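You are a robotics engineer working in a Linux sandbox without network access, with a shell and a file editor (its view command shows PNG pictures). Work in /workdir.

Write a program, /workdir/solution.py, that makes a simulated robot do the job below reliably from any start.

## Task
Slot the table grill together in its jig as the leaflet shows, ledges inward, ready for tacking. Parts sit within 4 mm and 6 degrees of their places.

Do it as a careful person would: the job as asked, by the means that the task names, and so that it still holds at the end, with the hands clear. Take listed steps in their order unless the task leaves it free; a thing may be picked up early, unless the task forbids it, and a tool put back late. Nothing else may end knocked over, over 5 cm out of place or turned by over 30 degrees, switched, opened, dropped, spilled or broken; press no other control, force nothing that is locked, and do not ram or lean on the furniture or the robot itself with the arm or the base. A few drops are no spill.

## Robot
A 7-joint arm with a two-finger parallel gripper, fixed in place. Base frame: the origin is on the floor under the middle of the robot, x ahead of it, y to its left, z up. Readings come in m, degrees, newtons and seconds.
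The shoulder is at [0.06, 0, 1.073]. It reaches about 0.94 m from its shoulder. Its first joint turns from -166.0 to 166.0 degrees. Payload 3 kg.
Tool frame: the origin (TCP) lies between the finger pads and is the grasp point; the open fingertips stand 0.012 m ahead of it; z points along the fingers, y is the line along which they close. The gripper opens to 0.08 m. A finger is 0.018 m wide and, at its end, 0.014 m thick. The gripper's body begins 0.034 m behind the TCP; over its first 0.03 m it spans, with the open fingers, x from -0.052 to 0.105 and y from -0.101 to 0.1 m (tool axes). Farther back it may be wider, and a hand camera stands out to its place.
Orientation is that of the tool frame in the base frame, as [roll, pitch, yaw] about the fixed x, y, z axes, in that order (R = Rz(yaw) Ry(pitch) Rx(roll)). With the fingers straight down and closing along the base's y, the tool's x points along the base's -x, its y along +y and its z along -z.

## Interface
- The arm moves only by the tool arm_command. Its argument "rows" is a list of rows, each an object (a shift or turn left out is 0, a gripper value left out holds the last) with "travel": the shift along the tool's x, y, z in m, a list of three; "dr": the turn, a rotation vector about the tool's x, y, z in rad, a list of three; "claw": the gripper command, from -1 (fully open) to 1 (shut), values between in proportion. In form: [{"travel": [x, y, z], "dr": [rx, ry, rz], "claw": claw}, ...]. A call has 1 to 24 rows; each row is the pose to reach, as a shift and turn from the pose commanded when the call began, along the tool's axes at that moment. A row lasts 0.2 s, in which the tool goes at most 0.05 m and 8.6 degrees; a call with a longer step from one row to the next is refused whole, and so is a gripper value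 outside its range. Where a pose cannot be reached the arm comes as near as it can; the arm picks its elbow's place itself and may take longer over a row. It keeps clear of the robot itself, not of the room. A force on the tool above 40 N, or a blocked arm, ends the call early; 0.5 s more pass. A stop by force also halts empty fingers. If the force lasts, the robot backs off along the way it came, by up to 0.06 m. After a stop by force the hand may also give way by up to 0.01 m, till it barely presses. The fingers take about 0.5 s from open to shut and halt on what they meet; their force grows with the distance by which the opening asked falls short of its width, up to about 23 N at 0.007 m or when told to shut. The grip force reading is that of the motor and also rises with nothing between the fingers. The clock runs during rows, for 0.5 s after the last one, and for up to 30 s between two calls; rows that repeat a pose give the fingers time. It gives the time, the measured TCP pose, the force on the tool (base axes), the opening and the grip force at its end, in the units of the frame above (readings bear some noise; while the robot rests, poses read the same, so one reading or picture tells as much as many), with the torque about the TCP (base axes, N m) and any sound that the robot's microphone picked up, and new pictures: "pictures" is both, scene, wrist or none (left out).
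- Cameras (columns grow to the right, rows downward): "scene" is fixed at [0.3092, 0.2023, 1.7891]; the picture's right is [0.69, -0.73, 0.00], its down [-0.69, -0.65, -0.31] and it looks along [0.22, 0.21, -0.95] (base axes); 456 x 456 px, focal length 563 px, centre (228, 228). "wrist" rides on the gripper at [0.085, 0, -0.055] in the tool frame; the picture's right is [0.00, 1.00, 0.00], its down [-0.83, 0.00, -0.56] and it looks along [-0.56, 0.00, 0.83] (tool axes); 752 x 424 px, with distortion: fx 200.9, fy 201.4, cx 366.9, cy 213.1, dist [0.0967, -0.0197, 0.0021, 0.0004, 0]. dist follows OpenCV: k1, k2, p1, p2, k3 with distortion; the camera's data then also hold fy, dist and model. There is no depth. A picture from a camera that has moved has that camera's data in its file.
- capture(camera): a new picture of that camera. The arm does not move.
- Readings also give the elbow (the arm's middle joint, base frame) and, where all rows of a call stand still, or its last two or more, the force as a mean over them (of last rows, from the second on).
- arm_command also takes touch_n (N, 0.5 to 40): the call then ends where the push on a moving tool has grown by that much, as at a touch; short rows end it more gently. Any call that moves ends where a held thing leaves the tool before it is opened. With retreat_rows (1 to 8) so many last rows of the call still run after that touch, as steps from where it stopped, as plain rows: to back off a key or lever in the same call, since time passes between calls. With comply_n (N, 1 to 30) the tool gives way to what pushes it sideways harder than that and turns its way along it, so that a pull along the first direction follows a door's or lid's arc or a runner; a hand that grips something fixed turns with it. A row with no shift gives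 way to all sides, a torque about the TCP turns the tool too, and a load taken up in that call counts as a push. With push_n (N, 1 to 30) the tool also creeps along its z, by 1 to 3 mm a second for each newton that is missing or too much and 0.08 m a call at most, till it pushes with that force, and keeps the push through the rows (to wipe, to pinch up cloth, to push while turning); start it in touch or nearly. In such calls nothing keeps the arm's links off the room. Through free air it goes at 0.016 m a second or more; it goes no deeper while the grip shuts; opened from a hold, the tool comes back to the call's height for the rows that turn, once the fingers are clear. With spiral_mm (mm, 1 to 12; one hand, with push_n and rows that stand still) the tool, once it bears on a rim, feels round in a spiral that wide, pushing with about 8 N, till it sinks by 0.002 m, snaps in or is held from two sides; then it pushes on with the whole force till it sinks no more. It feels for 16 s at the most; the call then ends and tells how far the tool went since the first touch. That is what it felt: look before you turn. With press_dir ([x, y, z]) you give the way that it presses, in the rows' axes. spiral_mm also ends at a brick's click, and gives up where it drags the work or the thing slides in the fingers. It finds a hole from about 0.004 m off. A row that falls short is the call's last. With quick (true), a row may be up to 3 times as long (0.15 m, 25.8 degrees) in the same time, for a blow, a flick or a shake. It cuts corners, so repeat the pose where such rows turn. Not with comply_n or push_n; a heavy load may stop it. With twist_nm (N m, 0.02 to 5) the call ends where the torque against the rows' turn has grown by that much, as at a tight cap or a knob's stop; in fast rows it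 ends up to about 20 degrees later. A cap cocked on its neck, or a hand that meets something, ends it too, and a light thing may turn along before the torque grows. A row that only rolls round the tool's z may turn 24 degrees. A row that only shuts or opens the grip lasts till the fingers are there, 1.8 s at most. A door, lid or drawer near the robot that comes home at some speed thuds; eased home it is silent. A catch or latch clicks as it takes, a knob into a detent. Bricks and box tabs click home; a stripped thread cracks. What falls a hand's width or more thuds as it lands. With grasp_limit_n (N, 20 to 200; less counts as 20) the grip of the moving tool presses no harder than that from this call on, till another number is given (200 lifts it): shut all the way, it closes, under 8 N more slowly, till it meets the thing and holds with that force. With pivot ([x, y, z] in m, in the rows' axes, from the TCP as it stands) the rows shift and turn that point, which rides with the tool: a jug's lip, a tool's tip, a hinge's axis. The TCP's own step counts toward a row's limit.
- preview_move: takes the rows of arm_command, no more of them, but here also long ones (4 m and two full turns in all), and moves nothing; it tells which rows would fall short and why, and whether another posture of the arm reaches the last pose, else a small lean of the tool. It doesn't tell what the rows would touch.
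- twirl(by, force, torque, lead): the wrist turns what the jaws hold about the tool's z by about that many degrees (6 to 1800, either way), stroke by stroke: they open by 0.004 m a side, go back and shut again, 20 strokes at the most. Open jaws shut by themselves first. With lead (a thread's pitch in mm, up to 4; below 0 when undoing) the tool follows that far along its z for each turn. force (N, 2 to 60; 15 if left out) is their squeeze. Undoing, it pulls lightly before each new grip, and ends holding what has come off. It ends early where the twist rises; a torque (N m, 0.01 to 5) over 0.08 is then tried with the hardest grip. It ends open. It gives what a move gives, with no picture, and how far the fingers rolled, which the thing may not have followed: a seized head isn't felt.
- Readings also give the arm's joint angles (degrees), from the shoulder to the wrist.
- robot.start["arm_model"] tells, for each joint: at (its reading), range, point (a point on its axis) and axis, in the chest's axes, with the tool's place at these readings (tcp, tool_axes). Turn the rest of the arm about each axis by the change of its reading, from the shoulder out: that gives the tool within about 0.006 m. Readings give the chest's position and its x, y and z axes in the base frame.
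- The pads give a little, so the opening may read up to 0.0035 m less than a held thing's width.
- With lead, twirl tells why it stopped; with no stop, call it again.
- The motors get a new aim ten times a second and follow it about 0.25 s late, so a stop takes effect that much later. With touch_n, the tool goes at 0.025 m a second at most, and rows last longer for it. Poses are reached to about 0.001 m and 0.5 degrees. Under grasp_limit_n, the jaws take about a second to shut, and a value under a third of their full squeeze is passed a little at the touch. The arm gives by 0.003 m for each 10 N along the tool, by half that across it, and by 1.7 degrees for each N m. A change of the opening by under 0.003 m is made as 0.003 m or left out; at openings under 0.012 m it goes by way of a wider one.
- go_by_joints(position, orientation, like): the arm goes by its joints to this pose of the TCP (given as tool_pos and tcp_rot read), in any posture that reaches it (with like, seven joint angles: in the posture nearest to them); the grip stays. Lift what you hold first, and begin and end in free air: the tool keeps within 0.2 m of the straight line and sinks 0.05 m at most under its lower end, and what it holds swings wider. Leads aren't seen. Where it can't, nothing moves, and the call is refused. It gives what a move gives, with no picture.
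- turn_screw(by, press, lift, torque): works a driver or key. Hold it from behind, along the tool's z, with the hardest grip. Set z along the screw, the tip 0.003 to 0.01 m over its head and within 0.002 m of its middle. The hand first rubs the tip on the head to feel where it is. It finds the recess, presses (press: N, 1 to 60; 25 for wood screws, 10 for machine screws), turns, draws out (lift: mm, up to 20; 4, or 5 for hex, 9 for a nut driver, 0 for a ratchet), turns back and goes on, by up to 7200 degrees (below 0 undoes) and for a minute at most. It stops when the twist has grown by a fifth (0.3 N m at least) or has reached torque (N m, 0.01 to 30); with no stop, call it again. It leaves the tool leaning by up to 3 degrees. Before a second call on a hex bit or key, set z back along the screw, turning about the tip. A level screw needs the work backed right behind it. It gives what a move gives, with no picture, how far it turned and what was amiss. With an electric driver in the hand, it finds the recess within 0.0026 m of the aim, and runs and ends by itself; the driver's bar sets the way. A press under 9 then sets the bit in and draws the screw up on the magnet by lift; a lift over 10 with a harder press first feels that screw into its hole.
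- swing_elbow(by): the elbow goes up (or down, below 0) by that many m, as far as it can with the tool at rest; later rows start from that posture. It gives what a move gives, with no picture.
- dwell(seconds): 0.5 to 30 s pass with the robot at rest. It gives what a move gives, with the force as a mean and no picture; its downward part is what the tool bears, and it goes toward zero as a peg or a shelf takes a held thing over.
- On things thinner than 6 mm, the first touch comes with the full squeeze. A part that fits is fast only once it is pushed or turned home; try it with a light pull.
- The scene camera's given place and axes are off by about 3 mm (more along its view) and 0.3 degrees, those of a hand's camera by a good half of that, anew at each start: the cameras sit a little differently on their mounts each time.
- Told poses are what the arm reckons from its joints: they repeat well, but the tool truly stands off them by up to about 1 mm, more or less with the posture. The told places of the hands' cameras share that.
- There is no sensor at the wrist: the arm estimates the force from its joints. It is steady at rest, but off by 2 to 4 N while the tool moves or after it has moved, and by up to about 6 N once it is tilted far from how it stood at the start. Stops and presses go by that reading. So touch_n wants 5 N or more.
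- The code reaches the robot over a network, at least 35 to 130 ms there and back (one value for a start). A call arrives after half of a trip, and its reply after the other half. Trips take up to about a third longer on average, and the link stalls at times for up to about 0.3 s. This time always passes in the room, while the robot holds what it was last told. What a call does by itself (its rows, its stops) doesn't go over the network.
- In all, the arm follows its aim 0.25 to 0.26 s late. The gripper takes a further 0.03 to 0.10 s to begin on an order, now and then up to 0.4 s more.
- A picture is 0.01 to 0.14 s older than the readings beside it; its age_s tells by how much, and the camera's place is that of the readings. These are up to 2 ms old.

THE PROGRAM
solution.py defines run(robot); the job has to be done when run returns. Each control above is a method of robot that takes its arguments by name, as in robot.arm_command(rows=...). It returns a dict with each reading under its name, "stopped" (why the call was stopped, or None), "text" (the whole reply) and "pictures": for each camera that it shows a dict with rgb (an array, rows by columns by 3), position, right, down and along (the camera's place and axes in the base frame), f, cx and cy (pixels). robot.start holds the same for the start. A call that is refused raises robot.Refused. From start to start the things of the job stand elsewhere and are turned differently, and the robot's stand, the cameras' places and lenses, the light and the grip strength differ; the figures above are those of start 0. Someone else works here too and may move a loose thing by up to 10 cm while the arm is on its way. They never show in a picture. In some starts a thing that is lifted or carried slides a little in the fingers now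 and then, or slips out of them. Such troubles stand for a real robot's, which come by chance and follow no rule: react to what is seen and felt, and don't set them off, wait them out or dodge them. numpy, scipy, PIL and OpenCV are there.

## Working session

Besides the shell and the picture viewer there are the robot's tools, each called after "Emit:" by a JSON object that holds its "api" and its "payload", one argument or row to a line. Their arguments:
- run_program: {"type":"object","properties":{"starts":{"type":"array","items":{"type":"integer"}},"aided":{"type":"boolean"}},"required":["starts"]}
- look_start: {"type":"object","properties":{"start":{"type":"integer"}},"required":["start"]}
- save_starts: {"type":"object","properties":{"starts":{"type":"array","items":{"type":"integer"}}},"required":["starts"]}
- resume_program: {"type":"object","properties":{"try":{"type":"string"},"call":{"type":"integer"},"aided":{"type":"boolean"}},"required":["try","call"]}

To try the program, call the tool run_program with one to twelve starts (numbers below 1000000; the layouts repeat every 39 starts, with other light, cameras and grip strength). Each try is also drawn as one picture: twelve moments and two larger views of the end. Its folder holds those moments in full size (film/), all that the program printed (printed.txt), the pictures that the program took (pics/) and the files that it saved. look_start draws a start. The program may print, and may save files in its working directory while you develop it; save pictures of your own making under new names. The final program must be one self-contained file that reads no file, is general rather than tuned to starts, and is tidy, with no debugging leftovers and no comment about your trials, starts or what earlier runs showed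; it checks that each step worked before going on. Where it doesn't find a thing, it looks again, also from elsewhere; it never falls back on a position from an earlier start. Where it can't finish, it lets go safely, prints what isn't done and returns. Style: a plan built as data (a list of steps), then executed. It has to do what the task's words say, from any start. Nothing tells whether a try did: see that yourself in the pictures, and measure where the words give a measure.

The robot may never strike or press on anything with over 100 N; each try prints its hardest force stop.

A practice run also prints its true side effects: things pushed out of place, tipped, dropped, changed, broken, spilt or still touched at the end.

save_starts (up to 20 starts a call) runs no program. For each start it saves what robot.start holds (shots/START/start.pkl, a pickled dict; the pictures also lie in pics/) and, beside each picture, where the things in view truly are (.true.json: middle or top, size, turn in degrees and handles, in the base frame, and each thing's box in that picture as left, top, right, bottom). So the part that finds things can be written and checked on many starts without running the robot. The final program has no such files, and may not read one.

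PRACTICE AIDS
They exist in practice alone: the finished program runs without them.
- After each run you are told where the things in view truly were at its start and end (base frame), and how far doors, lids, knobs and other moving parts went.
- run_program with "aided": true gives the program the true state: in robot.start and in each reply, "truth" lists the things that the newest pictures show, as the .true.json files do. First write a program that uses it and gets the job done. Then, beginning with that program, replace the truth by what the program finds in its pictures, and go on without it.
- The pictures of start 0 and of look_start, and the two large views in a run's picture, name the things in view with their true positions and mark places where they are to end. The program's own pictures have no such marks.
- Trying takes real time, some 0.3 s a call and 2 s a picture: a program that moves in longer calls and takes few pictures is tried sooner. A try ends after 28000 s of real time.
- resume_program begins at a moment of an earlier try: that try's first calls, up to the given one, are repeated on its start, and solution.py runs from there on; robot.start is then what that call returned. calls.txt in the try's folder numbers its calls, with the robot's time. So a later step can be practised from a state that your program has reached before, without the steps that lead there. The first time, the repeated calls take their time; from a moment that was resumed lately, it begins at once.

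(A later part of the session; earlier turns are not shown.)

```bash
cd /workdir; cat src/60_job.py
```

```text
# ---------------------------------------------------------------- the job

CLEAR_HEIGHT, FREE_HEIGHT = 135, 340
JIG_VIEWS = [(0, 0, 200), (-90, 28, 170), (-90, 0, 150), (0, 0, 150), (90, 0, 150), (90, 28, 170), (180, 0, 150)]
BENCH_VIEWS = [(60, 60), (60, -130), (30, -290), (-30, -420), (-140, -330), (-150, -90), (-150, 160), (-10, 260)]
FRONT_VIEWS = [(-110, 60), (-110, -200)]
JIG_AREA = np.array([[(-92, -100, 0), (92, 100, 200)]])
BENCH_AREA = (-10, -90), (290, 460)
SEARCH_AREAS = [((-30, y), (310, 240)) for y in (190, -60, -310)]


def dipped(T, shift, height, tilt=0):
    """The pose T moved to the left, with its left end so much higher and its right end higher still by tilt."""
    return pose(T[:3, 3] + (0, shift, height + tilt / 2), roll=-np.degrees(tilt / 160)) @ placed((0, 0, 0), T[:3, :3])


def tried_before(T, poses):
    """The cost of a tool pose that is much like some that came to nothing."""
    return sum(6 * (norm(miss[:3]) < 25 and norm(miss[3:]) < 60) + 2 * (norm(miss) < 10)
               for miss in (offset(T, other) for other in poses))


def on_jig(part):
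    return box_distance(part.cloud, JIG_AREA) < 0


class Job:
    def __init__(self, robot, places):
        self.arm, self.places = Arm(robot), places
        self.fixtures, self.loose, self.fitted = [Thing(JIG, np.eye(4))], [], {}
        self.views, self.bench = [], None
        self.clutter = self.first_clutter = np.zeros((0, 3))
        self.held = self.grasp = self.origin = None
        self.lost, self.stubborn, self.blocked, self.failed_grasps, self.pushes = [], [], [], [], []
        self.measured = self.surveyed = self.cleared = self.checked = self.wound = False

    # -------- what stands where

    @property
    def things(self):
        return [*self.fixtures, *self.fitted.values(), *self.loose]

    def room(self, *without):
        return Room([thing for thing in self.things if thing not in without], self.clutter)

    def parts(self, shape):
        return [part for part in self.loose if part.shape is shape]

    def racks(self, shape):
        return [thing for thing in self.fixtures if thing.shape is shape]

    def wanted(self, shape):
        return sum(place.shape is shape and place not in self.fitted for place in self.places)

    def spot_jig(self):
        """Look for the jig with both cameras, turning the arm aside between looks."""
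        arm = self.arm
        for bearing in (None, 70, -30, 20, -80, 120):
            if bearing is not None:
                arm.move(pose(SHOULDER * (1, 1, 0), bearing) @ hand((400, 0, BENCH_HEIGHT + 350)))
            for look in (arm.overview, arm.look):
                guess = guess_jig(look())
                if guess is not None:
                    return guess
        raise Trouble('the jig was not found')

    def measure_jig(self):
        """Set the bench frame on the jig and calibrate the hand camera by it."""
        arm = self.arm
        arm.frame = np.eye(4)
        arm.frame = self.spot_jig()
        arm.move(hand((-60, 0, 300)), gap=80)
        views = []
        for yaw, pitch, height in JIG_VIEWS:
            if arm.reaches(hand((0, 0, height), yaw, pitch)):
                arm.move(hand((0, 0, height), yaw, pitch))
                views.append(arm.look())
        steps = lattice(span(16, 2), span(16, 2), rz=span(6, 1.5))
        jig, mount = calibrate(views, search(views, Thing(JIG, np.eye(4)), steps)[0].pose)
        if jig.score < 0.35:
            raise Trouble('the jig could not be measured')
        arm.frame, arm.mount = arm.frame @ jig.pose, mount
        for view in views:
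            view.camera, view.tool = inv(jig.pose) @ view.camera, inv(jig.pose) @ view.tool
        self.views, self.measured = views, True

    def look_down(self, spots, height=190, yaw=0):
        """Pictures from over these spots, or from as near to them as the arm can come."""
        views, room = [], self.room()
        for spot in spots:
            outward = unit(np.subtract(spot, self.arm.shoulder[:2]))
            poses = (hand((*(spot - back * outward), height), yaw, pitch)
                     for back in (0, 30, -30, 60, -60, 90, 120) for pitch in (10, 0, -10))
            T = next((T for T in poses if self.can_look_from(T, room)), None)
            if T is not None:
                self.travel(T, 80)
                views.append(self.arm.look())
        return views

    def can_look_from(self, T, room):
        on_bench = self.bench is None or depth_in(self.bench, T[:2, 3]) > -10
        return on_bench and self.arm.reaches(T) and abs(self.arm.bend(T)) > 10 and room.for_hand(T) > 12

    def survey(self):
        """Look the whole bench over, most closely where a part was lost, and note what stands on it."""
        self.check_grill()
        spots = BENCH_VIEWS + ([] if self.views else [(-40, 60), (-40, -80)])
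        ring = [part.at[:2] + way for part in self.lost for way in ((-60, 0), (10, 75), (80, 0), (10, -75))]
        views = self.views + self.look_down(ring, 165) + self.look_down(spots) + self.look_down(FRONT_VIEWS, yaw=135)
        self.views = []
        self.take_stock(views)
        self.surveyed = True

    def take_stock(self, views):
        before, self.loose = self.loose, []
        self.bench = Map(views, *BENCH_AREA, self.things).bench()
        if not self.racks(PLATE_RACK):
            self.fixtures += Map(views, *BENCH_AREA).find(PLATE_RACK)[:1]
        for shapes in (PLATES, (ROD, HANDLE, CHARCOAL)):
            bench = Map(views, *BENCH_AREA, self.things)
            for shape in filter(self.wanted, shapes):
                self.loose += apart(bench.find(shape), self.things, self.bench)[:self.wanted(shape)]
        if not self.racks(ROD_RACK):
            self.fixtures += bench.find(ROD_RACK)[:1]
        for shape in KINDS:
            self.seek_strays(views, shape, [part for part in before if part.shape is shape])
        self.lost = [part for part in self.lost if len(self.parts(part.shape)) < self.wanted(part.shape)]
        self.clutter = Map(views, *BENCH_AREA, self.things, ()).clutter(self.bench, ALL_LEVELS)
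        if not len(self.first_clutter):
            self.first_clutter = self.clutter

    def seek_strays(self, views, shape, before):
        """Search in all poses for the parts of a shape that were lost, or that are no longer as they were."""
        def among(part, parts):
            return any(norm(part.at - other.at) < 8 for other in parts)

        hints = [part for part in self.lost + before if part.shape is shape and not among(part, self.parts(shape))]
        hints += [part for part in self.lost if part.shape is shape and part not in hints]
        found = [part for part in self.parts(shape) if hints and not among(part, before)]
        self.loose = [part for part in self.loose if part not in found]
        count = self.wanted(shape) - len(self.parts(shape))
        areas = [(part.middle[:2], (220, 220)) for part in hints[:2]]
        for index, area in enumerate(areas + SEARCH_AREAS):
            if count > (sum(part.score > SURE_SCORE or upright(part) for part in found) if index >= len(areas) else 0):
                found += strays(views, shape, *area, self.things, self.first_clutter, self.bench)
                found = apart(found, self.things, self.bench)
        self.loose += found[:count]

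    def viewpoint(self, thing, aside, room, height, earlier):
        """A tool pose from which the camera sees the whole thing, so far aside of its axis and unlike earlier views."""
        outward = unit((thing.middle - self.arm.shoulder) * (1, 1, 0))
        along, now = heading(thing.pose[:3, 0]), lean_and_yaw(self.arm.aim)[1]
        across, points, options = pose(yaw=along)[:3, 1], thing.cloud[::40], []
        walls = [other.mesh for other in self.things if other.shape in PLATES and other is not thing and thing in self.loose]
        for yaw, back, pitch, rise, share in itertools.product((along, along + 180, 0, 180), (0, 40, 80, 120, -50, -100),
                                                               (0, -15, 20), (0, 45), (1, 0.1) if walls else (1,)):
            at = thing.middle * (1, 1, 0) + share * aside * across - back * outward
            T = hand(at + (0, 0, height + rise), yaw, pitch)
            eye, seen = (T @ MOUNT)[:3, 3], apply(inv(T @ MOUNT), points)
            down = seen[:, 1] / seen[:, 2]
            turn = abs(lean_and_yaw(self.arm.frame @ T)[1] - now)
            alike = sum(max(0, 1.5 * abs(aside) - abs((eye - view.eye) @ across)) for view in earlier)
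            cost = abs(back) / 40 + abs(pitch) / 15 + rise / 30 + turn / 200 + alike / 12 + (1 - share) / 2
            unseen = np.any([down < -0.95, down > 0.3, *(hidden(points, eye, wall) for wall in walls)], 0)
            end_on = (thing.shape is ROD) * (unit(eye - thing.middle) @ thing.pose[:3, 0]) ** 8
            options.append((cost + 9 * unseen.mean() + 8 * end_on, T))
        for _, T in sorted(options, key=lambda option: option[0]):
            if self.can_look_from(T, room):
                return T
        self.surveyed = False
        raise Trouble('there is no place to look from')

    def look_at(self, thing, asides, height):
        room, views = self.room(), []
        for aside in asides:
            self.travel(self.viewpoint(thing, aside, room, height, views), 80)
            views.append(self.arm.look())
        return views

    def locate(self, part):
        """Look at a loose part from close by and put its pose right."""
        for _ in range(3):
            views = self.look_at(part, (55, -55), max(CLEAR_HEIGHT + 10, part.cloud[:, 2].max() + 55))
            others = [thing for thing in self.things if thing is not part]
            near = Map(views, part.at[:2], (190, 190),
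                       [thing for thing in others if thing not in self.loose or thing.shape in PLATES])
            found = apart(near.find(part.shape), others, self.bench)
            if not (upright(part) and any(norm(new.at - part.at) < 8 for new in found)):
                found = apart([*found, settle_anyhow(views, part, others)], others, self.bench)
            if not any(new.score > SURE_SCORE or upright(new) and norm(new.at - part.at) < 8 for new in found):
                found += strays(views, part.shape, part.middle[:2], (160, 160), others, self.first_clutter, self.bench)
                found = apart(found, others, self.bench)
            if not found:
                break
            new = max(found, key=lambda thing: min(thing.score, SURE_SCORE) - norm(thing.middle - part.middle) / 500)
            new = right_way_up(views, new, others)
            moved, part.pose = norm(new.middle - part.middle), new.pose
            if moved < 30:
                fresh = Map(views, part.at[:2], (110, 110), self.things, ()).clutter(self.bench, LOW_LEVELS)
                kept = (abs(self.clutter[:, :2] - part.at[:2]) > 108).any(1) | (self.clutter[:, 2] > 25)
                self.clutter = np.vstack([self.clutter[kept], fresh])
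                return
        self.surveyed = False
        raise Trouble(f'the {KINDS[part.shape].name} is not where it was')

    def inspect(self, place, views):
        """Fit a part at its place; it counts as fitted only if it is seen to sit there."""
        self.fitted.pop(place, None)
        others = self.things
        if place.shape is ROD:
            seen = trace_rod(views, place.pose, [thing for thing in others if thing.shape in (ROD, HANDLE)], 0)
        else:
            steps = lattice(span(6, 1.5), span(4.5, 1.5), span(4, 2), rx=span(3, 1.5) if place.shape is END else (0,))
            seen = best_fit(views, [place] + search(views, place, steps, others), (3, 3, 3, 3, 2, 2), others)
        miss = offset(place.pose, seen.pose)
        if seen.score > (0.5 if place.shape is ROD else 0.2) and norm(miss[:3]) < 3.2 and norm(miss[3:]) < 5:
            self.fitted[place] = seen
        return seen

    # -------- moving about

    def raised(self, T, height):
        """The pose T at this height, moved away from the robot where the arm cannot fold so far."""
        T = shifted(T, z=height - T[2, 3])
        outward = unit((T[:3, 3] - self.arm.shoulder)[:2])
        while self.arm.stretch(T) < NEAREST:
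            T = shifted(T, *4 * outward)
        return T

    def route(self, stops, room):
        """A path by way of these poses that passes over all things: low with a part in hand, else high."""
        arm, boxes = self.arm, [*HAND_BOXES, FINGER_BOX]
        if self.held:
            boxes.append(np.array([self.held.cloud.min(0), self.held.cloud.max(0)]))
        poses = stops[:1] + [T for A, B in zip(stops, stops[1:]) for T in arm.path(A, B, 32)]
        margin = 38 if self.held and self.grasp.askew else 13
        needs = np.array([max(room.headroom(T, boxes, margin), T[2, 3], 0 if self.held else CLEAR_HEIGHT) for T in poses])
        needs = np.minimum(np.maximum.accumulate(needs), np.maximum.accumulate(needs[::-1])[::-1])
        apart = abs(np.arange(len(needs)) - np.arange(len(needs))[:, None])
        poses = [self.raised(T, z) for T, z in zip(poses, (needs - 30 * np.maximum(apart - 1, 0)).max(1))]
        corners = [stops[0], self.raised(stops[0], min(stops[0][2, 3] + 25, poses[0][2, 3])), *poses, stops[-1]]
        return [T for i, (A, B) in enumerate(zip(corners, corners[1:])) if norm(offset(A, B)) > 0.5
                for T in arm.path(A, B, 48 if 1 < i <= len(poses) else 30 if i else 13)] or stops[-1:]

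    def travel(self, T, gap=None):
        """Go to T over the top of everything, and by way of the front where something tall is in the way."""
        arm, room = self.arm, self.room()
        if not self.held and arm.tool[2, 3] < CLEAR_HEIGHT - 10:
            arm.move(self.raised(arm.commanded, CLEAR_HEIGHT))
        if not self.held:
            arm.raise_elbow()
        ends = [arm.commanded, T]
        turned = shifted(T, *0.6 * (ends[0] - T)[:3, 3])
        for radius in (None, 520, 400):
            front = [shifted(P, *unit((P[:3, 3] - arm.shoulder)[:2]) * radius + (arm.shoulder - P[:3, 3])[:2])
                     for P in ends if radius]
            path = self.route([ends[0], *(front or [turned][:bool(self.held and arm.reaches(turned))]), T], room)
            if all(room.for_hand(P) > min(6, room.for_hand(ends[0]), room.for_hand(T)) - 1 for P in path):
                break
        arm.go(path, gap)

    def unwind(self):
        """Lift the hand as far as it goes and bring the arm back to its usual posture, high over the bench."""
        arm, self.wound = self.arm, False
        arm.follow(arm.path(arm.commanded, self.raised(arm.commanded, FREE_HEIGHT), 25))
        arm.unwind(self.raised(hand((-60, 0, 0)), FREE_HEIGHT))

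    def tool_for(self, T):
        """The tool pose that brings the held part to the pose T."""
        return T @ inv(self.held.pose)

    def fit_cost(self, room, T, opening):
        """How tight it is for the hand to put a part down or pick it up at the tool pose T."""
< truncated lines 274-437 >
...((0, y, 20)) for rack in self.racks(ROD_RACK) for y in span(80, 40)]
        for T, x in itertools.product(sorted(notches, key=lambda T: abs(norm(T[:2, 3]) - 250)), (0, 13, -13)):
            free = room.for_part(Thing(ROD, shifted(T, z=10) @ pose((x, 0, 0)))) > 4.5
            if free and all(norm(T[:3, 3] - rod.at) > 20 for rod in self.blocked):
                yield Thing(ROD, T @ pose((x, 0, 0)))

    def best_slit(self, room):
        """The pose in a free slit of the rack that is easiest for the held plate, or None."""
        plates = [Thing(self.held.shape, T @ pose(yaw=turn))
                  for rack in self.racks(PLATE_RACK) for T in slits(rack) for turn in (0, 180)]
        options = [self.best_turn(room, plate, self.grasp, self.held.pose) for plate in plates
                   if room.for_part(Thing(plate.shape, shifted(plate.pose, z=30))) > 6]
        T, cost = min(options, key=lambda option: option[1], default=(None, np.inf))
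        return T if cost < np.inf else None

    def shelves(self, shape, rest, room):
        """Frames in which a plate lies safely on the top edges of two others."""
        stands = [thing for thing in self.things if thing.shape in PLATES and upright(thing)]
        for a, b in itertools.combinations(stands, 2):
            tops = np.vstack([a.cloud, b.cloud])
            tops = tops[tops[:, 2] > tops[:, 2].max() - 2.5]
            middle = pose(np.r_[(a.at + b.at)[:2] / 2, tops[:, 2].max() - SHELF_HEIGHT], heading(a.pose[:3, 0]))
            for yaw, x, y in itertools.product(range(0, 360, 90), (0, 12, -12), span(56, 4)) if a.shape is b.shape else ():
                F = middle @ pose(yaw=yaw) @ pose((x, y, 0))
                plate = Thing(shape, F @ rest.pose)
                under = tops[cKDTree(plate.cloud[:, :2]).query(tops[:, :2])[0] < 1.8]
                if (len(under) > 9 and depth_in(footprint(under), plate.middle[:2]) > 10
                        and room.for_part(Thing(shape, shifted(plate.pose, z=9))) > 6):
                    yield F

    def spots(self, shape, rest, room):
        """Frames in which a part may take this rest on the free bench, the roomy and handy ones first."""
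        places = sorted(lattice(range(-220, 120, 20), range(-340, 320, 20))[:, :3], key=lambda at: norm(at + (160, 0, 0)))
        for margin in (20, 8):
            spots = (Thing(shape, pose(at, yaw) @ rest.pose) for at in places
                     for yaw in range(0, 180 if shape is ROD else 360, 90))
            free = (spot.pose @ inv(rest.pose) for spot in spots
                    if depth_in(self.bench, spot.cloud[::9, :2]).min() > margin + 5 and room.for_part(spot) > margin
                    and not on_jig(spot))
            yield from itertools.islice(free, 60)

    def set_down(self, T, part, above, past):
        """Lower the held part from above T till it touches, and leave it to settle as this part."""
        self.travel(self.tool_for(shifted(T, z=above + KINDS[part.shape].slide)))
        self.feel_to(shifted(T, z=-past), self.arm.trim(self.arm.commanded))
        self.loose.append(part)
        self.release()

    def lay_aside(self):
        """Put the held part where it is easy to take up again and most nearly upright, or else back where it was."""
        shape, room = self.held.shape, self.room()
        kind, opening = KINDS[shape], self.grasp.width + 6
        for rod in self.notches(room) if shape is ROD else ():
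            self.blocked.append(rod)
            done = self.put(rod, 8)
            self.blocked.pop()
            if done:
                return self.loose.append(rod)
        if shape in PLATES and (T := self.best_slit(room)) is not None:
            return self.set_down(T, Thing(shape, T), 35, 15)
        later = self.room(*filter(upright, self.parts(shape))) if shape in PLATES else self.later_room()
        for rest in kind.rests[shape in PLATES:]:
            T, best = kind.letting_go(rest, self.held.pose, opening), None
            least = 24 + REGRASP * (rest.regrasps - (shape in PLATES))
            frames, lift = (self.shelves, 12) if rest.pose[2, 3] > SHELF_HEIGHT else (self.spots, 5)
            for F in () if T is None else frames(shape, rest, room):
                cost = self.fit_cost(room, self.tool_for(shifted(F @ T, z=lift)), opening) / 2
                if cost < least:
                    cost += self.plan_grasp(Thing(shape, F @ rest.pose), later, limit=least - cost)[1]
                if cost < least - 0.5:
                    best, least = F, cost
            if best is not None:
                return self.set_down(best @ T, Thing(shape, best @ rest.pose), 12, 3)
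        self.failed_grasps.append(self.tool_for(self.origin.pose))
        self.set_down(self.origin.pose, self.origin, 12, 3)

    def later_room(self, *without):
        """The room as it will be when the grill stands in the jig."""
        things = [thing for thing in self.things if thing.shape not in PLATES and thing not in without]
        return Room(things + [place for place in self.places if place.shape in (*PLATES, ROD)], self.clutter)

    def plan_slide(self, part, way, room, limit):
        """How far a part had best slide this way to be easier to grasp, and the cost; None where it gains nothing."""
        best, easy = None, 14 + REGRASP * KINDS[part.shape].rests[-1].regrasps
        for length in (30, 50, 80, 110, 140, 180, 230):
            goal = Thing(part.shape, shifted(part.pose, *length * way))
            overhangs = depth_in(self.bench, goal.cloud[:, :2]).min() < 5
            if not room.lets_slide(part, length * way, 7) or overhangs and depth_in(self.bench, goal.middle[:2]) < 55:
                break
            effort = 3 + length / 50 + 6 * overhangs + 12 * (not room.lets_slide(part, length * way, 3.5))
            grasp, cost = self.plan_grasp(goal, room, None, min(limit - effort, easy), 3)
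            if grasp:
                best, limit = length, effort + cost
        return best, limit

    def plan_push(self, part, room, limit):
        """The cheapest way to move a part to where it is easier to grasp: a tool pose, a shift, and whether to press."""
        best, along = None, heading(part.pose[:3, 0])
        turns = [turn for turn in range(0, 360, 45) if part.shape is not ROD or 4 < abs((turn - along + 90) % 180 - 90) < 22]
        for turn in [along, along + 90, along + 180, along + 270, *turns]:
            way = pose(yaw=turn)[:3, 0]
            length, effort = self.plan_slide(part, way, room, limit)
            holds = sorted(pushes(part, way), key=lambda hold: hold[0]) if length else []
            for (cost, T, pressing), stroke in itertools.product(holds, (60, 30, 15)):
                stroke = min(length, stroke)
                cost += effort + (min(length, 60) - stroke) / 15 + tried_before(T, self.pushes)
                for share in np.linspace(0, 1.1, 5):
                    if cost < limit:
                        cost += self.fit_cost(room, shifted(T, *share * stroke * way), 0) / 8
                if cost < limit:
                    best, limit = (T, stroke * way, pressing), cost
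        return best

    def push(self, part, T, shift, pressing):
        """Move a part along with the shut fingers, from behind or by pressing on it."""
        arm = self.arm
        self.pushes.append(T)
        self.reach_in(T, 0, 22, 6 * pressing)
        start, slack = arm.tool, BACKLASH * unit(shift) * (not pressing)
        if pressing:
            arm.follow(arm.path(arm.commanded, shifted(arm.commanded, *shift), 6), push_n=8)
            arm.aim = arm.told
        else:
            arm.feel(shifted(arm.commanded, *shift + slack), 5, 10)
        part.pose = shifted(part.pose, *((arm.tool - start)[:3, 3] - slack) * (1, 1, 0))
        arm.move(shifted(arm.commanded, *(0, 0, 30) - slack), step=10)

    def loosen(self, part):
        """Look at a part, and push it out of a tight place if need be."""
        for pushes_left in range(5, -1, -1):
            self.locate(part)
            room = self.room(part)
            cost = self.plan_grasp(part, room)[1]
            racked = part.shape in PLATES and upright(part)
            plan = pushes_left and cost > 7 and not racked and part.middle[2] < 70 and self.plan_push(part, room, cost)
            if not plan:
                return
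            self.push(part, *plan)

    def take(self, part, target=None):
        """Grasp a part and draw it out from under whatever hangs over it."""
        room = self.room(part)
        grasp = self.plan_grasp(part, room, target)[0]
        if grasp is None:
            self.surveyed = False
            raise Trouble(f'there is no room to grasp the {KINDS[part.shape].name}')
        self.pick(part, grasp)
        shift = room.way_out(Thing(part.shape, self.arm.tool @ self.held.pose))
        self.origin = Thing(part.shape, shifted(self.arm.tool @ self.held.pose, *shift))
        if shift.any():
            self.arm.feel(shifted(self.arm.commanded, *shift[:2], 8), 5)

    # -------- the steps

    def in_the_way(self, part):
        """Whether a part lies on the jig, or could hardly be grasped once the grill stands there."""
        if on_jig(part) or part.shape in PLATES:
            return on_jig(part)
        later = self.plan_grasp(part, self.later_room(part), limit=16)[1]
        return later >= 16 or later > 6 and self.plan_grasp(part, self.room(part), limit=later - 3)[0] is not None

    def clear_jig(self):
        """Move what is in the way; a part that twice could not be moved waits till the rack is empty."""
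        for part in sorted(self.loose, key=lambda part: -part.at[2]):
            if sum(norm(part.middle - spot) < 15 for spot in self.stubborn) < 2 and self.in_the_way(part):
                self.stubborn.append(part.middle)
                self.loosen(part)
                if self.in_the_way(part):
                    self.take(part)
                    self.lay_aside()
        self.cleared = True

    def fit(self, place):
        """Take a part, set it in its place and see that it sits there."""
        shape, kind = place.shape, KINDS[place.shape]
        if not self.parts(shape):
            self.surveyed = False
            raise Trouble(f'no {kind.name} was found')
        on_top = sorted(filter(on_jig, self.loose), key=lambda part: -part.cloud[:, 2].mean())
        first = on_top + [part for part in self.parts(shape) if shape is not ROD and not upright(part) and part.cloud[:, 2].min() < 50]
        part = first[0] if first else min(self.parts(shape), key=lambda part: norm(part.at[:2]) / 500
                                          + self.plan_grasp(part, self.room(part), place, 20)[1])
        if part.shape is shape and norm(part.at - place.at) < 5 and self.check(place, part):
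            return
        self.loosen(part)
        self.take(part, place if part.shape is shape else None)
        lead_in = {SIDE: self.mesh_side_plate, CHARCOAL: self.dip_charcoal_plate}.get(shape)
        if part.shape is shape and len(on_top) < 2 and not self.grasp.askew and self.put(place, kind.entry, lead_in):
            self.check(place)
        else:
            self.lay_aside()

    def check(self, place, part=None):
        """Look whether a part sits in its place; if not, it is noted as loose."""
        self.loose = [other for other in self.loose if other is not part]
        inward, views = -np.sign(place.at[:2] @ place.pose[:2, 1] + 1e-6), []
        for asides in ([0], [25, -25]) if place.shape is ROD else ([45 * inward], [15 * inward, -30 * inward]):
            self.fitted[place] = place
            views += self.look_at(place, asides, 170)
            seen = self.inspect(place, views)
            if place in self.fitted:
                return True
        self.loose.append(part or seen)
        return False

    def check_grill(self):
        """See that the parts that merely rest on the grill have kept their places."""
        places = [place for place in self.fitted if place.shape in (ROD, HANDLE)]
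        views = self.look_at(Thing(CHARCOAL, pose((0, 0, 109))), (30, -30), 175) if places else []
        for place in places:
            self.inspect(place, views)
            if place not in self.fitted:
                self.check(place)
        self.checked = True

    def note(self, trouble):
        """After a slip, a bump or something unforeseen, nothing is known for sure."""
        if self.held and not self.arm.holding:
            self.lost.append(Thing(self.held.shape, self.arm.tool @ self.held.pose))
            self.held = None
        if type(trouble) not in (Trouble, Wound):
            self.surveyed = False
        self.wound = self.measured and isinstance(trouble, Wound)

    def withdraw(self):
        """Set down what is still in the hand, and lift the hand clear."""
        arm = self.arm
        if self.held:
            arm.feel(shifted(arm.commanded, z=-(arm.tool @ self.held.pose)[2, 3]), 5)
            self.release()
        if self.measured:
            arm.move(self.raised(arm.commanded, max(arm.commanded[2, 3], 200)))


PLACES = [
    ('the right end plate', Thing(END, pose((0, -80, 8)))),
    ('the left end plate', Thing(END, pose((0, 80, 8), 180))),
    ('the far side plate', Thing(SIDE, pose((60, 0, 48), 90))),
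    ('the near side plate', Thing(SIDE, pose((-60, 0, 48), 90))),
    ('the charcoal plate', Thing(CHARCOAL, pose((0, 0, 53), 90))),
    *((f'rod {i + 1}', Thing(ROD, pose((0, y, 109)))) for i, y in enumerate(span(56, 28))),
    ('the right handle', Thing(HANDLE, pose((0, -80, 89), -90))),
    ('the left handle', Thing(HANDLE, pose((0, 80, 89), 90))),
]


@dataclass(eq=False)
class Step:
    """Something to do whenever its goal does not hold, so many times at the most."""
    name: str
    action: Callable
    goal: Callable
    tries: int


def fitting(name, place):
    return Step(f'fit {name}', lambda job: job.fit(place), lambda job: place in job.fitted, 14)


PLAN = [
    Step('find the jig', Job.measure_jig, lambda job: job.measured, 4),
    Step('unwind the arm', Job.unwind, lambda job: not job.wound, 12),
    Step('empty the hand', Job.lay_aside, lambda job: not job.held, 8),
    Step('look the bench over', Job.survey, lambda job: job.surveyed, 24),
    Step('clear the jig', Job.clear_jig, lambda job: job.cleared, 12),
    *(fitting(name, place) for name, place in PLACES),
    Step('check the grill', Job.check_grill, lambda job: job.checked, 6),
]


def run(robot):
    job, tried = Job(robot, [place for _, place in PLACES]), Counter()
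    while (left := [step for step in PLAN if not step.goal(job)]) and tried[left[0]] < left[0].tries:
        tried[left[0]] += 1
        try:
            left[0].action(job)
        except Exception as trouble:
            print(f'{left[0].name}: {trouble}')
            job.note(trouble)
    with suppress(Trouble):
        job.withdraw()
    print('Not done: ' + ', '.join(step.name for step in left) if left else 'The grill is slotted together.')
```

```bash
cd /workdir; sed -n 270,440p src/60_job.py
```

```text
        return T @ inv(self.held.pose)

    def fit_cost(self, room, T, opening):
        """How tight it is for the hand to put a part down or pick it up at the tool pose T."""
        cost = room.tightness(T, opening)
        possible = (cost < np.inf and -T[2, 2] > np.cos(np.radians(MOST_LEAN))
                    and all(self.arm.reaches(shifted(T, z=z)) for z in (0, 40))
                    and room.for_points(self.arm.forearm(T), 99) > FOREARM_RADIUS)
        beyond = max(0, -depth_in(self.bench, (T[:3, 3] - 150 * T[:3, 2])[:2]))
        return cost + beyond / 15 + np.clip(18 - self.arm.bend(T), 0, 18) / 4 if possible else np.inf

    def best_turn(self, room, target, grasp, relative):
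        """Of the poses that the target stands for, the one easiest for a part so held, and its cost."""
        if abs(relative[1, 1]) < 0.9:
            return None, np.inf
        poses = [target.pose @ pose(yaw=turn) for turn in KINDS[target.shape].turns]
        costs = [self.fit_cost(room, T @ inv(relative), grasp.width + 4)
                 + abs(heading((T @ inv(relative) @ DOWN)[:3, 0])) / 360 for T in poses]
        return poses[np.argmin(costs)], min(costs)

    def plan_grasp(self, part, room, target=None, limit=np.inf, stride=1):
        """The best grasp of a part and its cost; one that cannot take it straight to the target costs more."""
        kind, best, least = KINDS[part.shape], None, limit
        for cost, grasp in itertools.islice(kind.ranked(part.pose), 0, None, stride):
            if cost >= least:
                break
            T = part.pose @ grasp.pose
            cost += REGRASP * kind.regrasps(grasp)
            if cost < least:
                cost += self.fit_cost(room, T, grasp.opening) + tried_before(T, self.failed_grasps)
            if target and cost < least:
                cost += min(self.best_turn(room, target, grasp, grasp.grip)[1] / 4, REGRASP if part.shape in PLATES else 8)
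            if cost < least:
                best, least = grasp, cost
        return best, least

    def reach_in(self, T, gap, height, deeper=0):
        """Feel the way down to T from so high above it, and deeper till the fingers just touch."""
        arm, above = self.arm, shifted(T, *height * way_up(T))
        self.travel(above, gap)
        trim = arm.trim(above)
        stages = [(3, 5), (-deeper, 1)] if deeper else [(0, 5)]
        if any(arm.feel(shifted(T, *trim + (0, 0, z)), step, 6) for z, step in stages) and arm.tool[2, 3] > T[2, 3] + 2.5:
            raise Trouble('the fingers met something on their way down')
        pressed = (arm.tool - arm.commanded)[2, 3] + trim[2]
        if deeper and pressed > 0.4:
            arm.move(shifted(arm.commanded, z=pressed + 0.5))

    def pick(self, part, grasp):
        """Close the fingers on a part; one that they take askew is swung up about its far edge."""
        arm, kind = self.arm, KINDS[part.shape]
        self.failed_grasps.append(part.pose @ grasp.pose)
        self.reach_in(part.pose @ grasp.pose, grasp.opening, kind.slide + 22, 2.5 * grasp.shallow)
        held = Thing(part.shape, grasp.closed(inv(arm.tool) @ part.pose))
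        if grasp.askew:
            far = 2 * part.shape.middle - grasp.site[:3, 3]
            swing = apply(part.pose, far) - apply(arm.tool @ held.pose, far)
            path = [arm.commanded] * 2 + arm.path(arm.commanded, shifted(arm.commanded, *swing[:2], max(swing[2], 0) + 4), 4)
            gaps = grasp.opening - 12 - 7 * np.maximum(np.arange(len(path)) - 2, 0)
            arm.follow(path, gaps * (gaps > 12))
        arm.grip(0)
        if not max(grasp.width / 2, grasp.width - 4) < arm.gap < grasp.width + 2.2:
            arm.grip(min(max(grasp.opening, arm.gap + 6), 80))
            raise Trouble(f'the fingers missed the {kind.name}')
        self.failed_grasps.pop()
        self.loose.remove(part)
        arm.holding, self.held, self.grasp, self.checked = grasp.width, held, grasp, False

    def read_grip(self):
        """See how the held part sits between the pads, for it may have slid."""
        view, shape = self.arm.look(), self.held.shape
        seen, pads = Thing(shape, view.tool @ self.held.pose), inv(self.held.pose)[:3, 3]
        slides = np.arange(-KINDS[shape].slide, 2, 0.5)
        if shape is ROD:
            slid = offset(seen.pose, centre_rod([view], seen.pose, (), 45))[0]
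            seen.pose = seen.pose @ pose((slid if abs(slid) > 4 else slid / 2, 0, 0))
        elif shape in PLATES:
            step = search_edge_on(view, seen, lattice(span(8, 0.5), z=slides, ry=span(12, 0.5)), pads)
            if abs(step).max() > 2.2:
                seen.pose = seen.pose @ pose(pads) @ nudge(step) @ pose(-pads)
        else:
            guesses = search([view], seen, lattice(span(6, 1), z=slides[::2], ry=span(18, 1.5)), keep=3, pivot=pads)
            seen = best_fit([view], [seen, *guesses], (2, 0.4, 2, 0.5, 2, 0.5))
        self.held = Thing(shape, inv(view.tool) @ seen.pose, seen.score)

    def hover(self, target, entry):
        """Bring the held part over a target and read the grip; gives the pose to lower it to, or None."""
        room = self.room()
        T, cost = self.best_turn(room, target, self.grasp, self.held.pose)
        if cost < np.inf:
            self.travel(self.tool_for(shifted(T, z=entry + 5 + KINDS[target.shape].slide)))
            before = self.held
            self.read_grip()
            unsure = target.shape is ROD and norm(self.held.at - before.at) > 9
            if not unsure and self.fit_cost(room, self.tool_for(T), self.grasp.width + 4) < np.inf:
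                return T
        return None

    def feel_to(self, T, trim, step=3):
        """Move the held part to T as far as it goes; gives the height by which it stays above."""
        self.arm.feel(shifted(self.tool_for(T), *trim), step)
        return (self.arm.tool @ self.held.pose)[2, 3] - T[2, 3]

    def line_up(self, T):
        self.arm.move(self.tool_for(T), step=12)
        return self.arm.trim(self.tool_for(T), self.held.at)

    def lower(self, T, trim, past=0):
        """Lower the held part to T, trying a little to each side where it catches."""
        for dx, dy in ((0, 0), (0, 1), (0, -1), (1, 0), (-1, 0), (1, 1), (-1, -1), (1, -1), (-1, 1)):
            aside = trim + 1.4 * T[:3, :2] @ (dx, dy) * (1, 1, 0)
            if dx or dy:
                self.arm.move(shifted(self.arm.commanded, z=3))
                self.arm.move(shifted(self.tool_for(T), *aside[:2], (self.arm.commanded - self.tool_for(T))[2, 3]))
            if self.feel_to(shifted(T, z=-past), aside) - past < (4.5 if self.held.shape is ROD else 2):
                return
        raise Trouble(f'the {KINDS[self.held.shape].name} would not go down')

    def mesh_side_plate(self, T):
        """Start a side plate's slots on the end plates, which may lean: one first, then drawn over to the other."""
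        left, right = (apply(seen.pose, (0, 0, 70))[1] - place.at[1] for place, seen in
                       sorted(self.fitted.items(), key=lambda item: -item[0].at[1]) if place.shape is END)
        drop = 9 if abs(left - right) > 2 else 0
        if not drop:
            left = right = (left + right) / 2
        trim = self.line_up(dipped(T, left, 70, drop))
        self.lower(dipped(T, left, 24, drop), trim)
        if drop:
            across = right + 0.6 * np.sign(left - right)
            self.feel_to(dipped(T, across, 24, drop), trim, 2)
            self.lower(dipped(T, across, 24), trim)
        self.feel_to(dipped(T, 0, 22), trim, 2)
        self.fitted.update({place: place for place in self.fitted if place.shape is END})
        return trim

    def dip_charcoal_plate(self, T):
        """Bring the charcoal plate in past the rim one end after the other, for the grill may lean a little."""
        trim = self.line_up(dipped(T, -4, 65, 26))
        self.lower(dipped(T, -4, 48, 26), trim)
        self.feel_to(dipped(T, 2.5, 46, 26), trim, 2)
        self.lower(dipped(T, 2.5, 27, 26), trim)
        self.feel_to(dipped(T, 0, 24), trim)
        return trim

    def release(self):
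        arm = self.arm
        arm.holding, self.held = 0, None
        arm.grip(max(14, self.grasp.width + 6))
        arm.move(shifted(arm.commanded, *35 * way_up(arm.commanded)), step=10)

    def put(self, target, entry, lead_in=None):
        """Put the held part at the target; tells whether it could be taken there as it is held."""
        for tries_left in (2, 1, 0):
            T = self.hover(target, entry)
            if T is None:
                return False
            try:
                self.lower(T, lead_in(T) if lead_in else self.line_up(shifted(T, z=entry + 5)), 2)
                break
            except Trouble:
                if not (tries_left and self.arm.holding):
                    raise
        self.release()
        return True

    def notches(self, room):
        """The free places for a rod in its rack, the handiest first."""
        notches = [rack.pose @ pose((0, y, 20)) for rack in self.racks(ROD_RACK) for y in span(80, 40)]
        for T, x in itertools.product(sorted(notches, key=lambda T: abs(norm(T[:2, 3]) - 250)), (0, 13, -13)):
            free = room.for_part(Thing(ROD, shifted(T, z=10) @ pose((x, 0, 0)))) > 4.5
            if free and all(norm(T[:3, 3] - rod.at) > 20 for rod in self.blocked):
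```

```bash
cd /workdir; cat src/40_arm.py; sed -n 318,412p runs/043_start408/log.txt | cut -c1-220
```

```text
# ---------------------------------------------------------------- the arm

SHOULDER = np.array([60., 0, 1073])
NEAREST, FARTHEST = 218, 708
UPPER_ARM, FOREARM, FOREARM_RADIUS, ELBOW_CRANK = 327, 393, 68, 12


class Slipped(Trouble):
    """The held part has left the fingers."""


class Bumped(Trouble):
    """The hand has met something where the way seemed free."""


class Wound(Trouble):
    """The arm falls short, as when a joint has run into its stop."""


def lean_and_yaw(T):
    """A base frame tool pose as its lean from the vertical and its yaw within the last joint's range."""
    axis = np.cross([0, 0, -1.], T[:3, 2])
    lean = unit(axis) * np.arctan2(norm(axis), -T[2, 2])
    upright = Rotation.from_rotvec(-lean).as_matrix() @ (T @ DOWN)[:3, :3]
    bearing = heading(T[:3, 3] - SHOULDER)
    return lean, bearing + (heading(upright[:, 0]) - bearing + 135) % 360 - 135


class Arm:
    """The robot, moved and read in the frame of the bench; holding is the width between its pads, or 0."""

    def __init__(self, robot):
        self.robot, self.reading = robot, robot.start
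        self.frame, self.mount = np.eye(4), MOUNT
        self.aim, self.holding = self.told, 0

    @property
    def told(self):
        return pose(np.array(self.reading['tool_pos']) * 1000, *self.reading['tcp_rot'][::-1])

    @property
    def tool(self):
        return inv(self.frame) @ self.told

    @property
    def commanded(self):
        return inv(self.frame) @ self.aim

    @property
    def lag(self):
        return norm(offset(self.aim, self.told)[:3])

    @property
    def gap(self):
        return self.reading['finger_gap'] * 1000

    @property
    def shoulder(self):
        return apply(inv(self.frame), SHOULDER)

    def wrist(self, T):
        """Where the wrist's middle stands for this tool pose."""
        flange = T[:3, 3] - 207 * T[:3, 2] - self.shoulder
        return self.shoulder + flange - 88 * unit(flange - flange @ T[:3, 2] * T[:3, 2])

    def stretch(self, T):
        return norm(self.wrist(T) - self.shoulder)

    def forearm(self, T):
        """The middles of balls that enclose the wrist and the end of the forearm."""
        inward = unit(self.shoulder - self.wrist(T))
        across = unit(np.cross(inward, T[:3, 2]))
        return self.wrist(T) + [a * inward + b * across for a in (0, 80) for b in (-80, 0, 80)]

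    def bend(self, T):
        """The angle between forearm and hand, below 0 when bent backward; the arm moves and feels poorly near 0."""
        way = self.wrist(T) - self.shoulder
        inner = np.clip((norm(way) ** 2 + FOREARM ** 2 - UPPER_ARM ** 2) / (2 * FOREARM * norm(way)), -1, 1)
        drop = np.degrees(np.arccos(inner) - np.arcsin(unit(way)[2])) + ELBOW_CRANK
        ahead, aside, backward = T[:3, 2] @ pose(yaw=heading(way), pitch=drop)[:3, :3]
        return np.degrees(np.arccos(ahead)) * np.sign(0.35 * abs(aside) - backward)

    def reaches(self, T):
        roll = lean_and_yaw(self.frame @ T)[1] - heading((self.frame @ T)[:3, 3] - SHOULDER)
        return NEAREST < self.stretch(T) < FARTHEST and -112 < roll < 202 and self.bend(T) > -26

    def path(self, A, B, step=40):
        """The poses on the straight way from A to B, one for each row."""
        start, goal = self.frame @ A, self.frame @ B
        (lean, yaw), (end_lean, end_yaw) = lean_and_yaw(start), lean_and_yaw(goal)
        way = goal[:3, 3] - start[:3, 3]
        count = int(max(norm(way) / step, (abs(end_yaw - yaw) + np.degrees(norm(end_lean - lean))) / 7.5)) + 1
        shares = np.cumsum(np.r_[0.4, np.ones(count), 0.4] if count > 2 else np.ones(count))
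        return [inv(self.frame) @ nudge(np.r_[start[:3, 3] + k * way, np.degrees(lean + k * (end_lean - lean))])
                @ hand((0, 0, 0), yaw + k * (end_yaw - yaw)) for k in shares / shares[-1]]

    def call(self, control, **arguments):
        try:
            self.reading = control(**arguments)
        except self.robot.Refused as refusal:
            raise Trouble(f'a move was refused: {refusal}') from None

    def command(self, rows, **options):
        self.call(self.robot.arm_command, rows=rows, **options)

    def check_hold(self):
        if self.holding and (self.gap < self.holding / 2 or 'left the tool' in (self.reading['stopped'] or '')):
            self.holding = 0
            raise Slipped('the part slipped out of the fingers')

    def follow(self, path, gap=None, **options):
        """Send the rows of a path, with one gap for all or one for each; tells whether the robot stopped on the way."""
        grips = [{} if each is None else {'claw': 1 - float(each) / 40} for each in np.broadcast_to(gap, len(path))]
        for first in range(0, len(path), 24):
            steps = [offset(self.commanded, stop) for stop in path[first:first + 24]]
            rows = [{'travel': (step[:3] / 1000).tolist(), 'dr': np.radians(step[3:]).tolist(), **grip}
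                    for step, grip in zip(steps, grips[first:])]
            self.command(rows, **options)
            stopped = self.reading['stopped']
            self.aim = self.told if stopped else self.aim @ nudge(steps[-1])
            self.check_hold()
            if stopped or self.lag > 8:
                return bool(stopped)
        return False

    def go(self, path, gap=None):
        """Follow a path through free air."""
        for allowed in (2.5, 6):
            if self.follow(path, gap):
                raise Bumped(f'the arm was stopped ({self.reading["stopped"]})')
            if self.lag < allowed:
                return
            if norm(self.reading['wrist_force']) > 8:
                raise Bumped('the hand met something')
            if norm((self.tool - path[-1])[:3, 3]) > 15:
                break
            self.aim = self.told
            path = self.path(self.commanded, path[-1])
        self.aim = self.told
        raise Wound('the arm does not reach that far')

    def move(self, T, step=40, gap=None):
        self.go(self.path(self.commanded, T, step), gap)

    def feel(self, T, step=3, touch=7):
        """Go slowly to T or till the hand meets something; tells whether it did."""
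        return self.follow(self.path(self.commanded, T, step), touch_n=touch) or self.lag > 4

    def trim(self, T, point=(0, 0, 0)):
        """Correct the tool till a point of it stands as it would at T; gives the shift that takes."""
        for _ in range(3):
            miss = apply(T, point) - apply(self.tool, point)
            if norm(miss * (1, 1, 0.6)) < 0.75:
                break
            self.move(shifted(self.commanded, *np.clip(0.8 * miss, -3, 3)))
        return (self.commanded - T)[:3, 3]

    def raise_elbow(self):
        """Bring the elbow back up where it has wandered to one side."""
        elbow = np.array(self.reading['elbow']) * 1000 - SHOULDER
        wrist = apply(self.told, (0, 0, -207)) - SHOULDER
        if abs(elbow @ unit(np.cross(wrist, (0, 0, 1)))) > 90:
            self.call(self.robot.swing_elbow, by=0.3)
            self.check_hold()

    def unwind(self, T):
        """Go to T by the joints, into the usual posture."""
        goal = self.frame @ T
        roll, pitch, yaw = Rotation.from_matrix(goal[:3, :3]).as_euler('xyz', degrees=True).tolist()
        bearing = float(heading(goal[:3, 3] - SHOULDER))
        self.call(self.robot.go_by_joints, position=(goal[:3, 3] / 1000).tolist(), orientation=[roll, pitch, yaw],
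                  like=[bearing, -15, 0, 140, 0, 60, bearing - float(lean_and_yaw(goal)[1])])
        self.aim = self.told
        self.check_hold()

    def grip(self, gap):
        for _ in range(2):
            self.command([{'claw': 1 - gap / 40}] * 2)
            if not self.reading['stopped']:
                break
            self.aim = self.told

    def look(self):
        """A picture of the hand camera, with the arm at rest."""
        self.command([{}], pictures='wrist')
        self.check_hold()
        picture = self.reading['pictures']['wrist']
        tool = inv(self.frame) @ placed(self.told[:3, 3], camera_axes(picture) @ MOUNT[:3, :3].T)
        return View(picture, tool @ self.mount, tool, self.gap)

    def overview(self):
        picture = self.robot.capture(camera='scene')['pictures']['scene']
        return View(picture, inv(self.frame) @ placed(np.array(picture['position']) * 1000, camera_axes(picture)))


 433.7 c166   pick !! Wound the arm does not reach that far
 433.7 c166  take !! Wound the arm does not reach that far
 433.7 c166 fit !! Wound the arm does not reach that far
 433.7 c166 unwind
 434.6 c167     . 9 tool(-4.2 -11.8 205.4 | 85.4 4.5 45.3) F [-2.8, -1.8, 1.3] gap 26.2 0.2N J [45, 65, 2, 32, 0, 127, -81]
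 437.6 c167 fit SIDE(60.0 0.0 48.0 | 90.0 0.0 0.0)s0.00
 437.6 c167  loosen SIDE(-86.6 0.9 115.1 | -90.2 0.0 -90.0)s0.00
 437.6 c167   locate SIDE(-86.6 0.9 115.1 | -90.2 0.0 -90.0)s0.00
 440.3 c168       . 9 tool(0.4 -0.4 171.8 | 0.0 -0.0 -0.1) F [0.9, -0.2, 2.4] gap 80.0 0.2N J [49, 25, -2, 108, 1, 46, 2]
 441.1 c169    look 55 tool(0.2 -0.4 172.0 | 0.1 -0.0 -0.1) gap 80.0
 443.1 c170       . 6 tool(-110.3 0.0 171.6 | -0.1 -15.2 0.0) F [4.0, -1.1, -1.0] gap 80.0 0.2N J [51, 6, -2, 143, -2, 15, 5]
 443.9 c171    look 56 tool(-110.1 0.1 171.8 | 0.0 -15.1 -0.0) gap 80.0
 443.9 c171   locate -> None  cpu 3
 443.9 c171  loosen -> None  cpu 3
 443.9 c171  take SIDE(-86.9 0.8 115.1 | -90.2 0.0 -90.0)s0.00 SIDE(60.0 0.0 48.0 | 90.0 0.0 0.0)s0.00
 443.9 c171   pick SIDE(-86.9 0.8 115.1 | -90.2 0.0 -90.0)s0.00 G(-14.0 -1.9 53.3 | 180.0 0.0 -40.0) o26 w3 a40 c8.7
 452.4 c172       . 24 tool(-1.7 12.7 188.0 | 85.1 4.8 45.0) F [-1.6, -0.1, 1.7] gap 26.2 0.1N J [45, 71, 10, 24, -5, 129, -77]
 452.4 c172   pick !! Wound the arm does not reach that far
 452.4 c172  take !! Wound the arm does not reach that far
 452.4 c172 fit !! Wound the arm does not reach that far
 452.4 c172 unwind
 453.6 c173     . 9 tool(-3.9 12.5 205.1 | 85.1 4.8 45.1) F [-1.8, 0.0, 0.7] gap 26.2 0.0N J [45, 70, 9, 24, -4, 130, -77]
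 456.8 c173 fit SIDE(60.0 0.0 48.0 | 90.0 0.0 0.0)s0.00
 456.8 c173  loosen SIDE(-86.9 0.8 115.1 | -90.2 0.0 -90.0)s0.00
 456.8 c173   locate SIDE(-86.9 0.8 115.1 | -90.2 0.0 -90.0)s0.00
 459.6 c174       . 9 tool(0.2 0.9 171.9 | 0.0 0.1 -0.1) F [0.2, 0.5, 0.2] gap 80.0 0.1N J [49, 25, -1, 108, 1, 46, 2]
 460.3 c175    look 57 tool(-0.1 1.0 172.0 | 0.1 0.1 -0.1) gap 80.0
 462.5 c176       . 6 tool(-109.9 0.9 172.5 | -0.1 -15.1 0.4) F [2.9, 0.5, -0.2] gap 80.0 0.0N J [50, 6, -2, 142, -1, 15, 4]
 463.2 c177    look 58 tool(-109.7 0.9 172.2 | 0.1 -15.0 0.3) gap 80.0
 463.2 c177  loosen -> None  cpu 3
 463.2 c177  take SIDE(-86.7 0.8 115.2 | -90.2 0.0 -90.0)s0.00 SIDE(60.0 0.0 48.0 | 90.0 0.0 0.0)s0.00
 463.2 c177   pick SIDE(-86.7 0.8 115.2 | -90.2 0.0 -90.0)s0.00 G(-42.0 -1.9 53.3 | 0.0 0.0 40.0) o26 w3 a40 c10.1
 472.0 c178       . 24 tool(-2.1 39.6 188.4 | -84.9 5.3 -44.5) F [-1.5, -1.3, 1.9] gap 26.2 0.1N J [52, 69, -7, 27, 10, 127, 87]
 472.0 c178   pick !! Wound the arm does not reach that far
 472.0 c178  take !! Wound the arm does not reach that far
 472.0 c178 fit !! Wound the arm does not reach that far
 472.0 c178 unwind
 472.9 c179     . 9 tool(-4.0 38.8 204.4 | -84.9 5.3 -44.5) F [-1.3, -0.2, 0.9] gap 26.2 0.1N J [50, 71, -2, 21, 6, 131, 88]
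 476.3 c179 fit SIDE(60.0 0.0 48.0 | 90.0 0.0 0.0)s0.00
 476.3 c179  loosen SIDE(-86.7 0.8 115.2 | -90.2 0.0 -90.0)s0.00
 476.3 c179   locate SIDE(-86.7 0.8 115.2 | -90.2 0.0 -90.0)s0.00
 479.0 c180       . 9 tool(0.3 0.6 171.2 | -0.1 -0.0 -0.1) F [0.8, 0.2, 1.7] gap 79.6 0.1N J [49, 25, -2, 108, 1, 46, 2]
 479.7 c181    look 59 tool(0.2 0.6 171.4 | 0.1 -0.0 -0.1) gap 79.6
 481.8 c182       . 6 tool(-110.6 1.7 172.1 | -0.1 -14.7 0.1) F [1.9, -0.8, 0.8] gap 79.6 0.0N J [51, 6, -2, 142, -2, 16, 5]
 482.6 c183    look 60 tool(-110.4 1.8 171.9 | 0.1 -14.6 0.0) gap 79.6
 482.6 c183   locate -> None  cpu 3
 482.6 c183  loosen -> None  cpu 4
 482.6 c183  take SIDE(-86.8 0.7 115.3 | -90.2 0.0 -90.0)s0.00 SIDE(60.0 0.0 48.0 | 90.0 0.0 0.0)s0.00
 482.6 c183   pick SIDE(-86.8 0.7 115.3 | -90.2 0.0 -90.0)s0.00 G(-42.0 -1.9 53.3 | 180.0 0.0 -40.0) o26 w3 a40 c10.1
 491.9 c184       . 24 tool(-3.3 39.3 187.1 | 84.7 4.8 45.0) F [-2.4, -0.7, 2.1] gap 26.0 0.0N J [47, 69, 9, 28, -2, 126, -74]
 491.9 c184   pick !! Wound the arm does not reach that far
 491.9 c184  take !! Wound the arm does not reach that far
 491.9 c184 fit !! Wound the arm does not reach that far
 491.9 c184 unwind
 493.0 c185     . 9 tool(-5.5 39.3 214.8 | 84.7 4.8 44.7) F [-0.9, 0.4, 2.2] gap 26.0 0.0N J [47, 70, 9, 22, -2, 131, -74]
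 496.3 c185 fit SIDE(60.0 0.0 48.0 | 90.0 0.0 0.0)s0.00
 496.3 c185  loosen SIDE(-86.8 0.7 115.3 | -90.2 0.0 -90.0)s0.00
 496.3 c185   locate SIDE(-86.8 0.7 115.3 | -90.2 0.0 -90.0)s0.00
 499.0 c186       . 9 tool(-0.2 0.5 171.7 | -0.1 0.1 0.1) F [1.2, 0.0, 2.4] gap 79.6 0.0N J [50, 25, -2, 108, 1, 46, 1]
 499.8 c187    look 61 tool(-0.3 0.5 171.8 | 0.1 0.0 0.1) gap 79.6
 501.9 c188       . 6 tool(-110.5 1.2 172.3 | 0.1 -14.8 -0.3) F [3.4, -0.8, 0.1] gap 79.6 0.1N J [52, 6, -3, 142, -2, 16, 6]
 502.7 c189    look 62 tool(-110.4 1.1 172.2 | 0.2 -14.7 -0.3) gap 79.6
 502.7 c189   locate -> None  cpu 3
 502.7 c189  loosen -> None  cpu 3
 502.7 c189  take SIDE(-86.7 1.0 115.0 | -90.2 0.0 -90.0)s0.00 SIDE(60.0 0.0 48.0 | 90.0 0.0 0.0)s0.00
 502.7 c189   pick SIDE(-86.7 1.0 115.0 | -90.2 0.0 -90.0)s0.00 G(45.0 -1.9 53.7 | 180.0 15.0 -40.0) o26 w3 a40 c10.7
 512.7 c190       . 24 tool(-0.3 -32.1 188.2 | 101.4 4.0 46.7) F [-1.1, -1.7, 0.2] gap 26.0 0.1N J [47, 70, 3, 26, -13, 128, -98]
 513.7 c191       . 3 tool(-2.0 -32.1 185.1 | 101.9 3.7 47.3) F [-0.8, 0.0, 0.5] gap 26.0 0.2N J [47, 70, 4, 27, -14, 128, -98]
 513.7 c191   pick !! Wound the arm does not reach that far
 513.7 c191  take !! Wound the arm does not reach that far
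 513.7 c191 fit !! Wound the arm does not reach that far
 513.7 c191 unwind
 514.9 c192     . 9 tool(-4.2 -31.7 212.2 | 102.0 3.7 47.2) F [-1.7, -0.1, -0.6] gap 26.0 0.1N J [48, 69, 2, 25, -13, 131, -99]
 518.0 c192 fit SIDE(60.0 0.0 48.0 | 90.0 0.0 0.0)s0.00
 518.0 c192  loosen SIDE(-86.7 1.0 115.0 | -90.2 0.0 -90.0)s0.00
 518.0 c192   locate SIDE(-86.7 1.0 115.0 | -90.2 0.0 -90.0)s0.00
 520.8 c193       . 9 tool(0.2 1.0 172.0 | 0.3 -0.1 0.1) F [1.1, -1.3, 1.8] gap 80.0 0.0N J [51, 25, -3, 108, 2, 46, 1]
 521.5 c194    look 63 tool(0.4 1.0 171.4 | 0.4 -0.1 0.0) gap 80.0
 523.6 c195       . 6 tool(-109.6 0.7 171.2 | 0.2 -15.1 -0.1) F [2.0, -1.8, 0.5] gap 80.0 0.1N J [53, 6, -4, 142, -1, 15, 5]
 524.4 c196    look 64 tool(-110.1 0.7 171.4 | 0.3 -15.0 -0.1) gap 80.0
 524.4 c196  loosen -> None  cpu 3
 524.4 c196  take SIDE(-86.9 0.9 115.2 | -90.2 0.0 -90.0)s0.00 SIDE(60.0 0.0 48.0 | 90.0 0.0 0.0)s0.00
 524.4 c196   pick SIDE(-86.9 0.9 115.2 | -90.2 0.0 -90.0)s0.00 G(45.0 -1.9 53.7 | -0.0 -15.0 40.0) o26 w3 a40 c10.7
 533.0 c197       . 23 tool(0.3 -31.9 188.3 | -72.6 2.5 -46.6) F [-2.5, -2.0, 0.3] gap 26.2 0.0N J [52, 69, -14, 29, 0, 126, 69]
 533.0 c197   pick !! Wound the arm does not reach that far
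 533.0 c197  take !! Wound the arm does not reach that far
 533.0 c197 fit !! Wound the arm does not reach that far
 533.0 c197 unwind
 534.2 c198     . 9 tool(-2.2 -31.6 216.1 | -72.6 2.1 -46.6) F [-2.7, -0.6, -1.5] gap 26.2 0.1N J [53, 69, -15, 26, 0, 130, 68]
 537.4 c198 fit SIDE(60.0 0.0 48.0 | 90.0 0.0 0.0)s0.00
 537.4 c198  loosen SIDE(-86.9 0.9 115.2 | -90.2 0.0 -90.0)s0.00
 537.4 c198   locate SIDE(-86.9 0.9 115.2 | -90.2 0.0 -90.0)s0.00
 540.1 c199       . 9 tool(-0.1 0.8 170.8 | -0.1 0.2 0.0) F [0.5, 0.4, 2.9] gap 79.6 0.0N J [48, 25, 0, 108, 0, 46, 2]
 540.9 c200    look 65 tool(-0.3 0.8 171.1 | 0.1 0.1 -0.1) gap 79.6
 543.0 c201       . 6 tool(-110.5 1.1 171.2 | -0.3 -15.1 0.0) F [3.7, -0.5, 0.9] gap 79.6 0.1N J [49, 6, -1, 143, -3, 15, 6]
```

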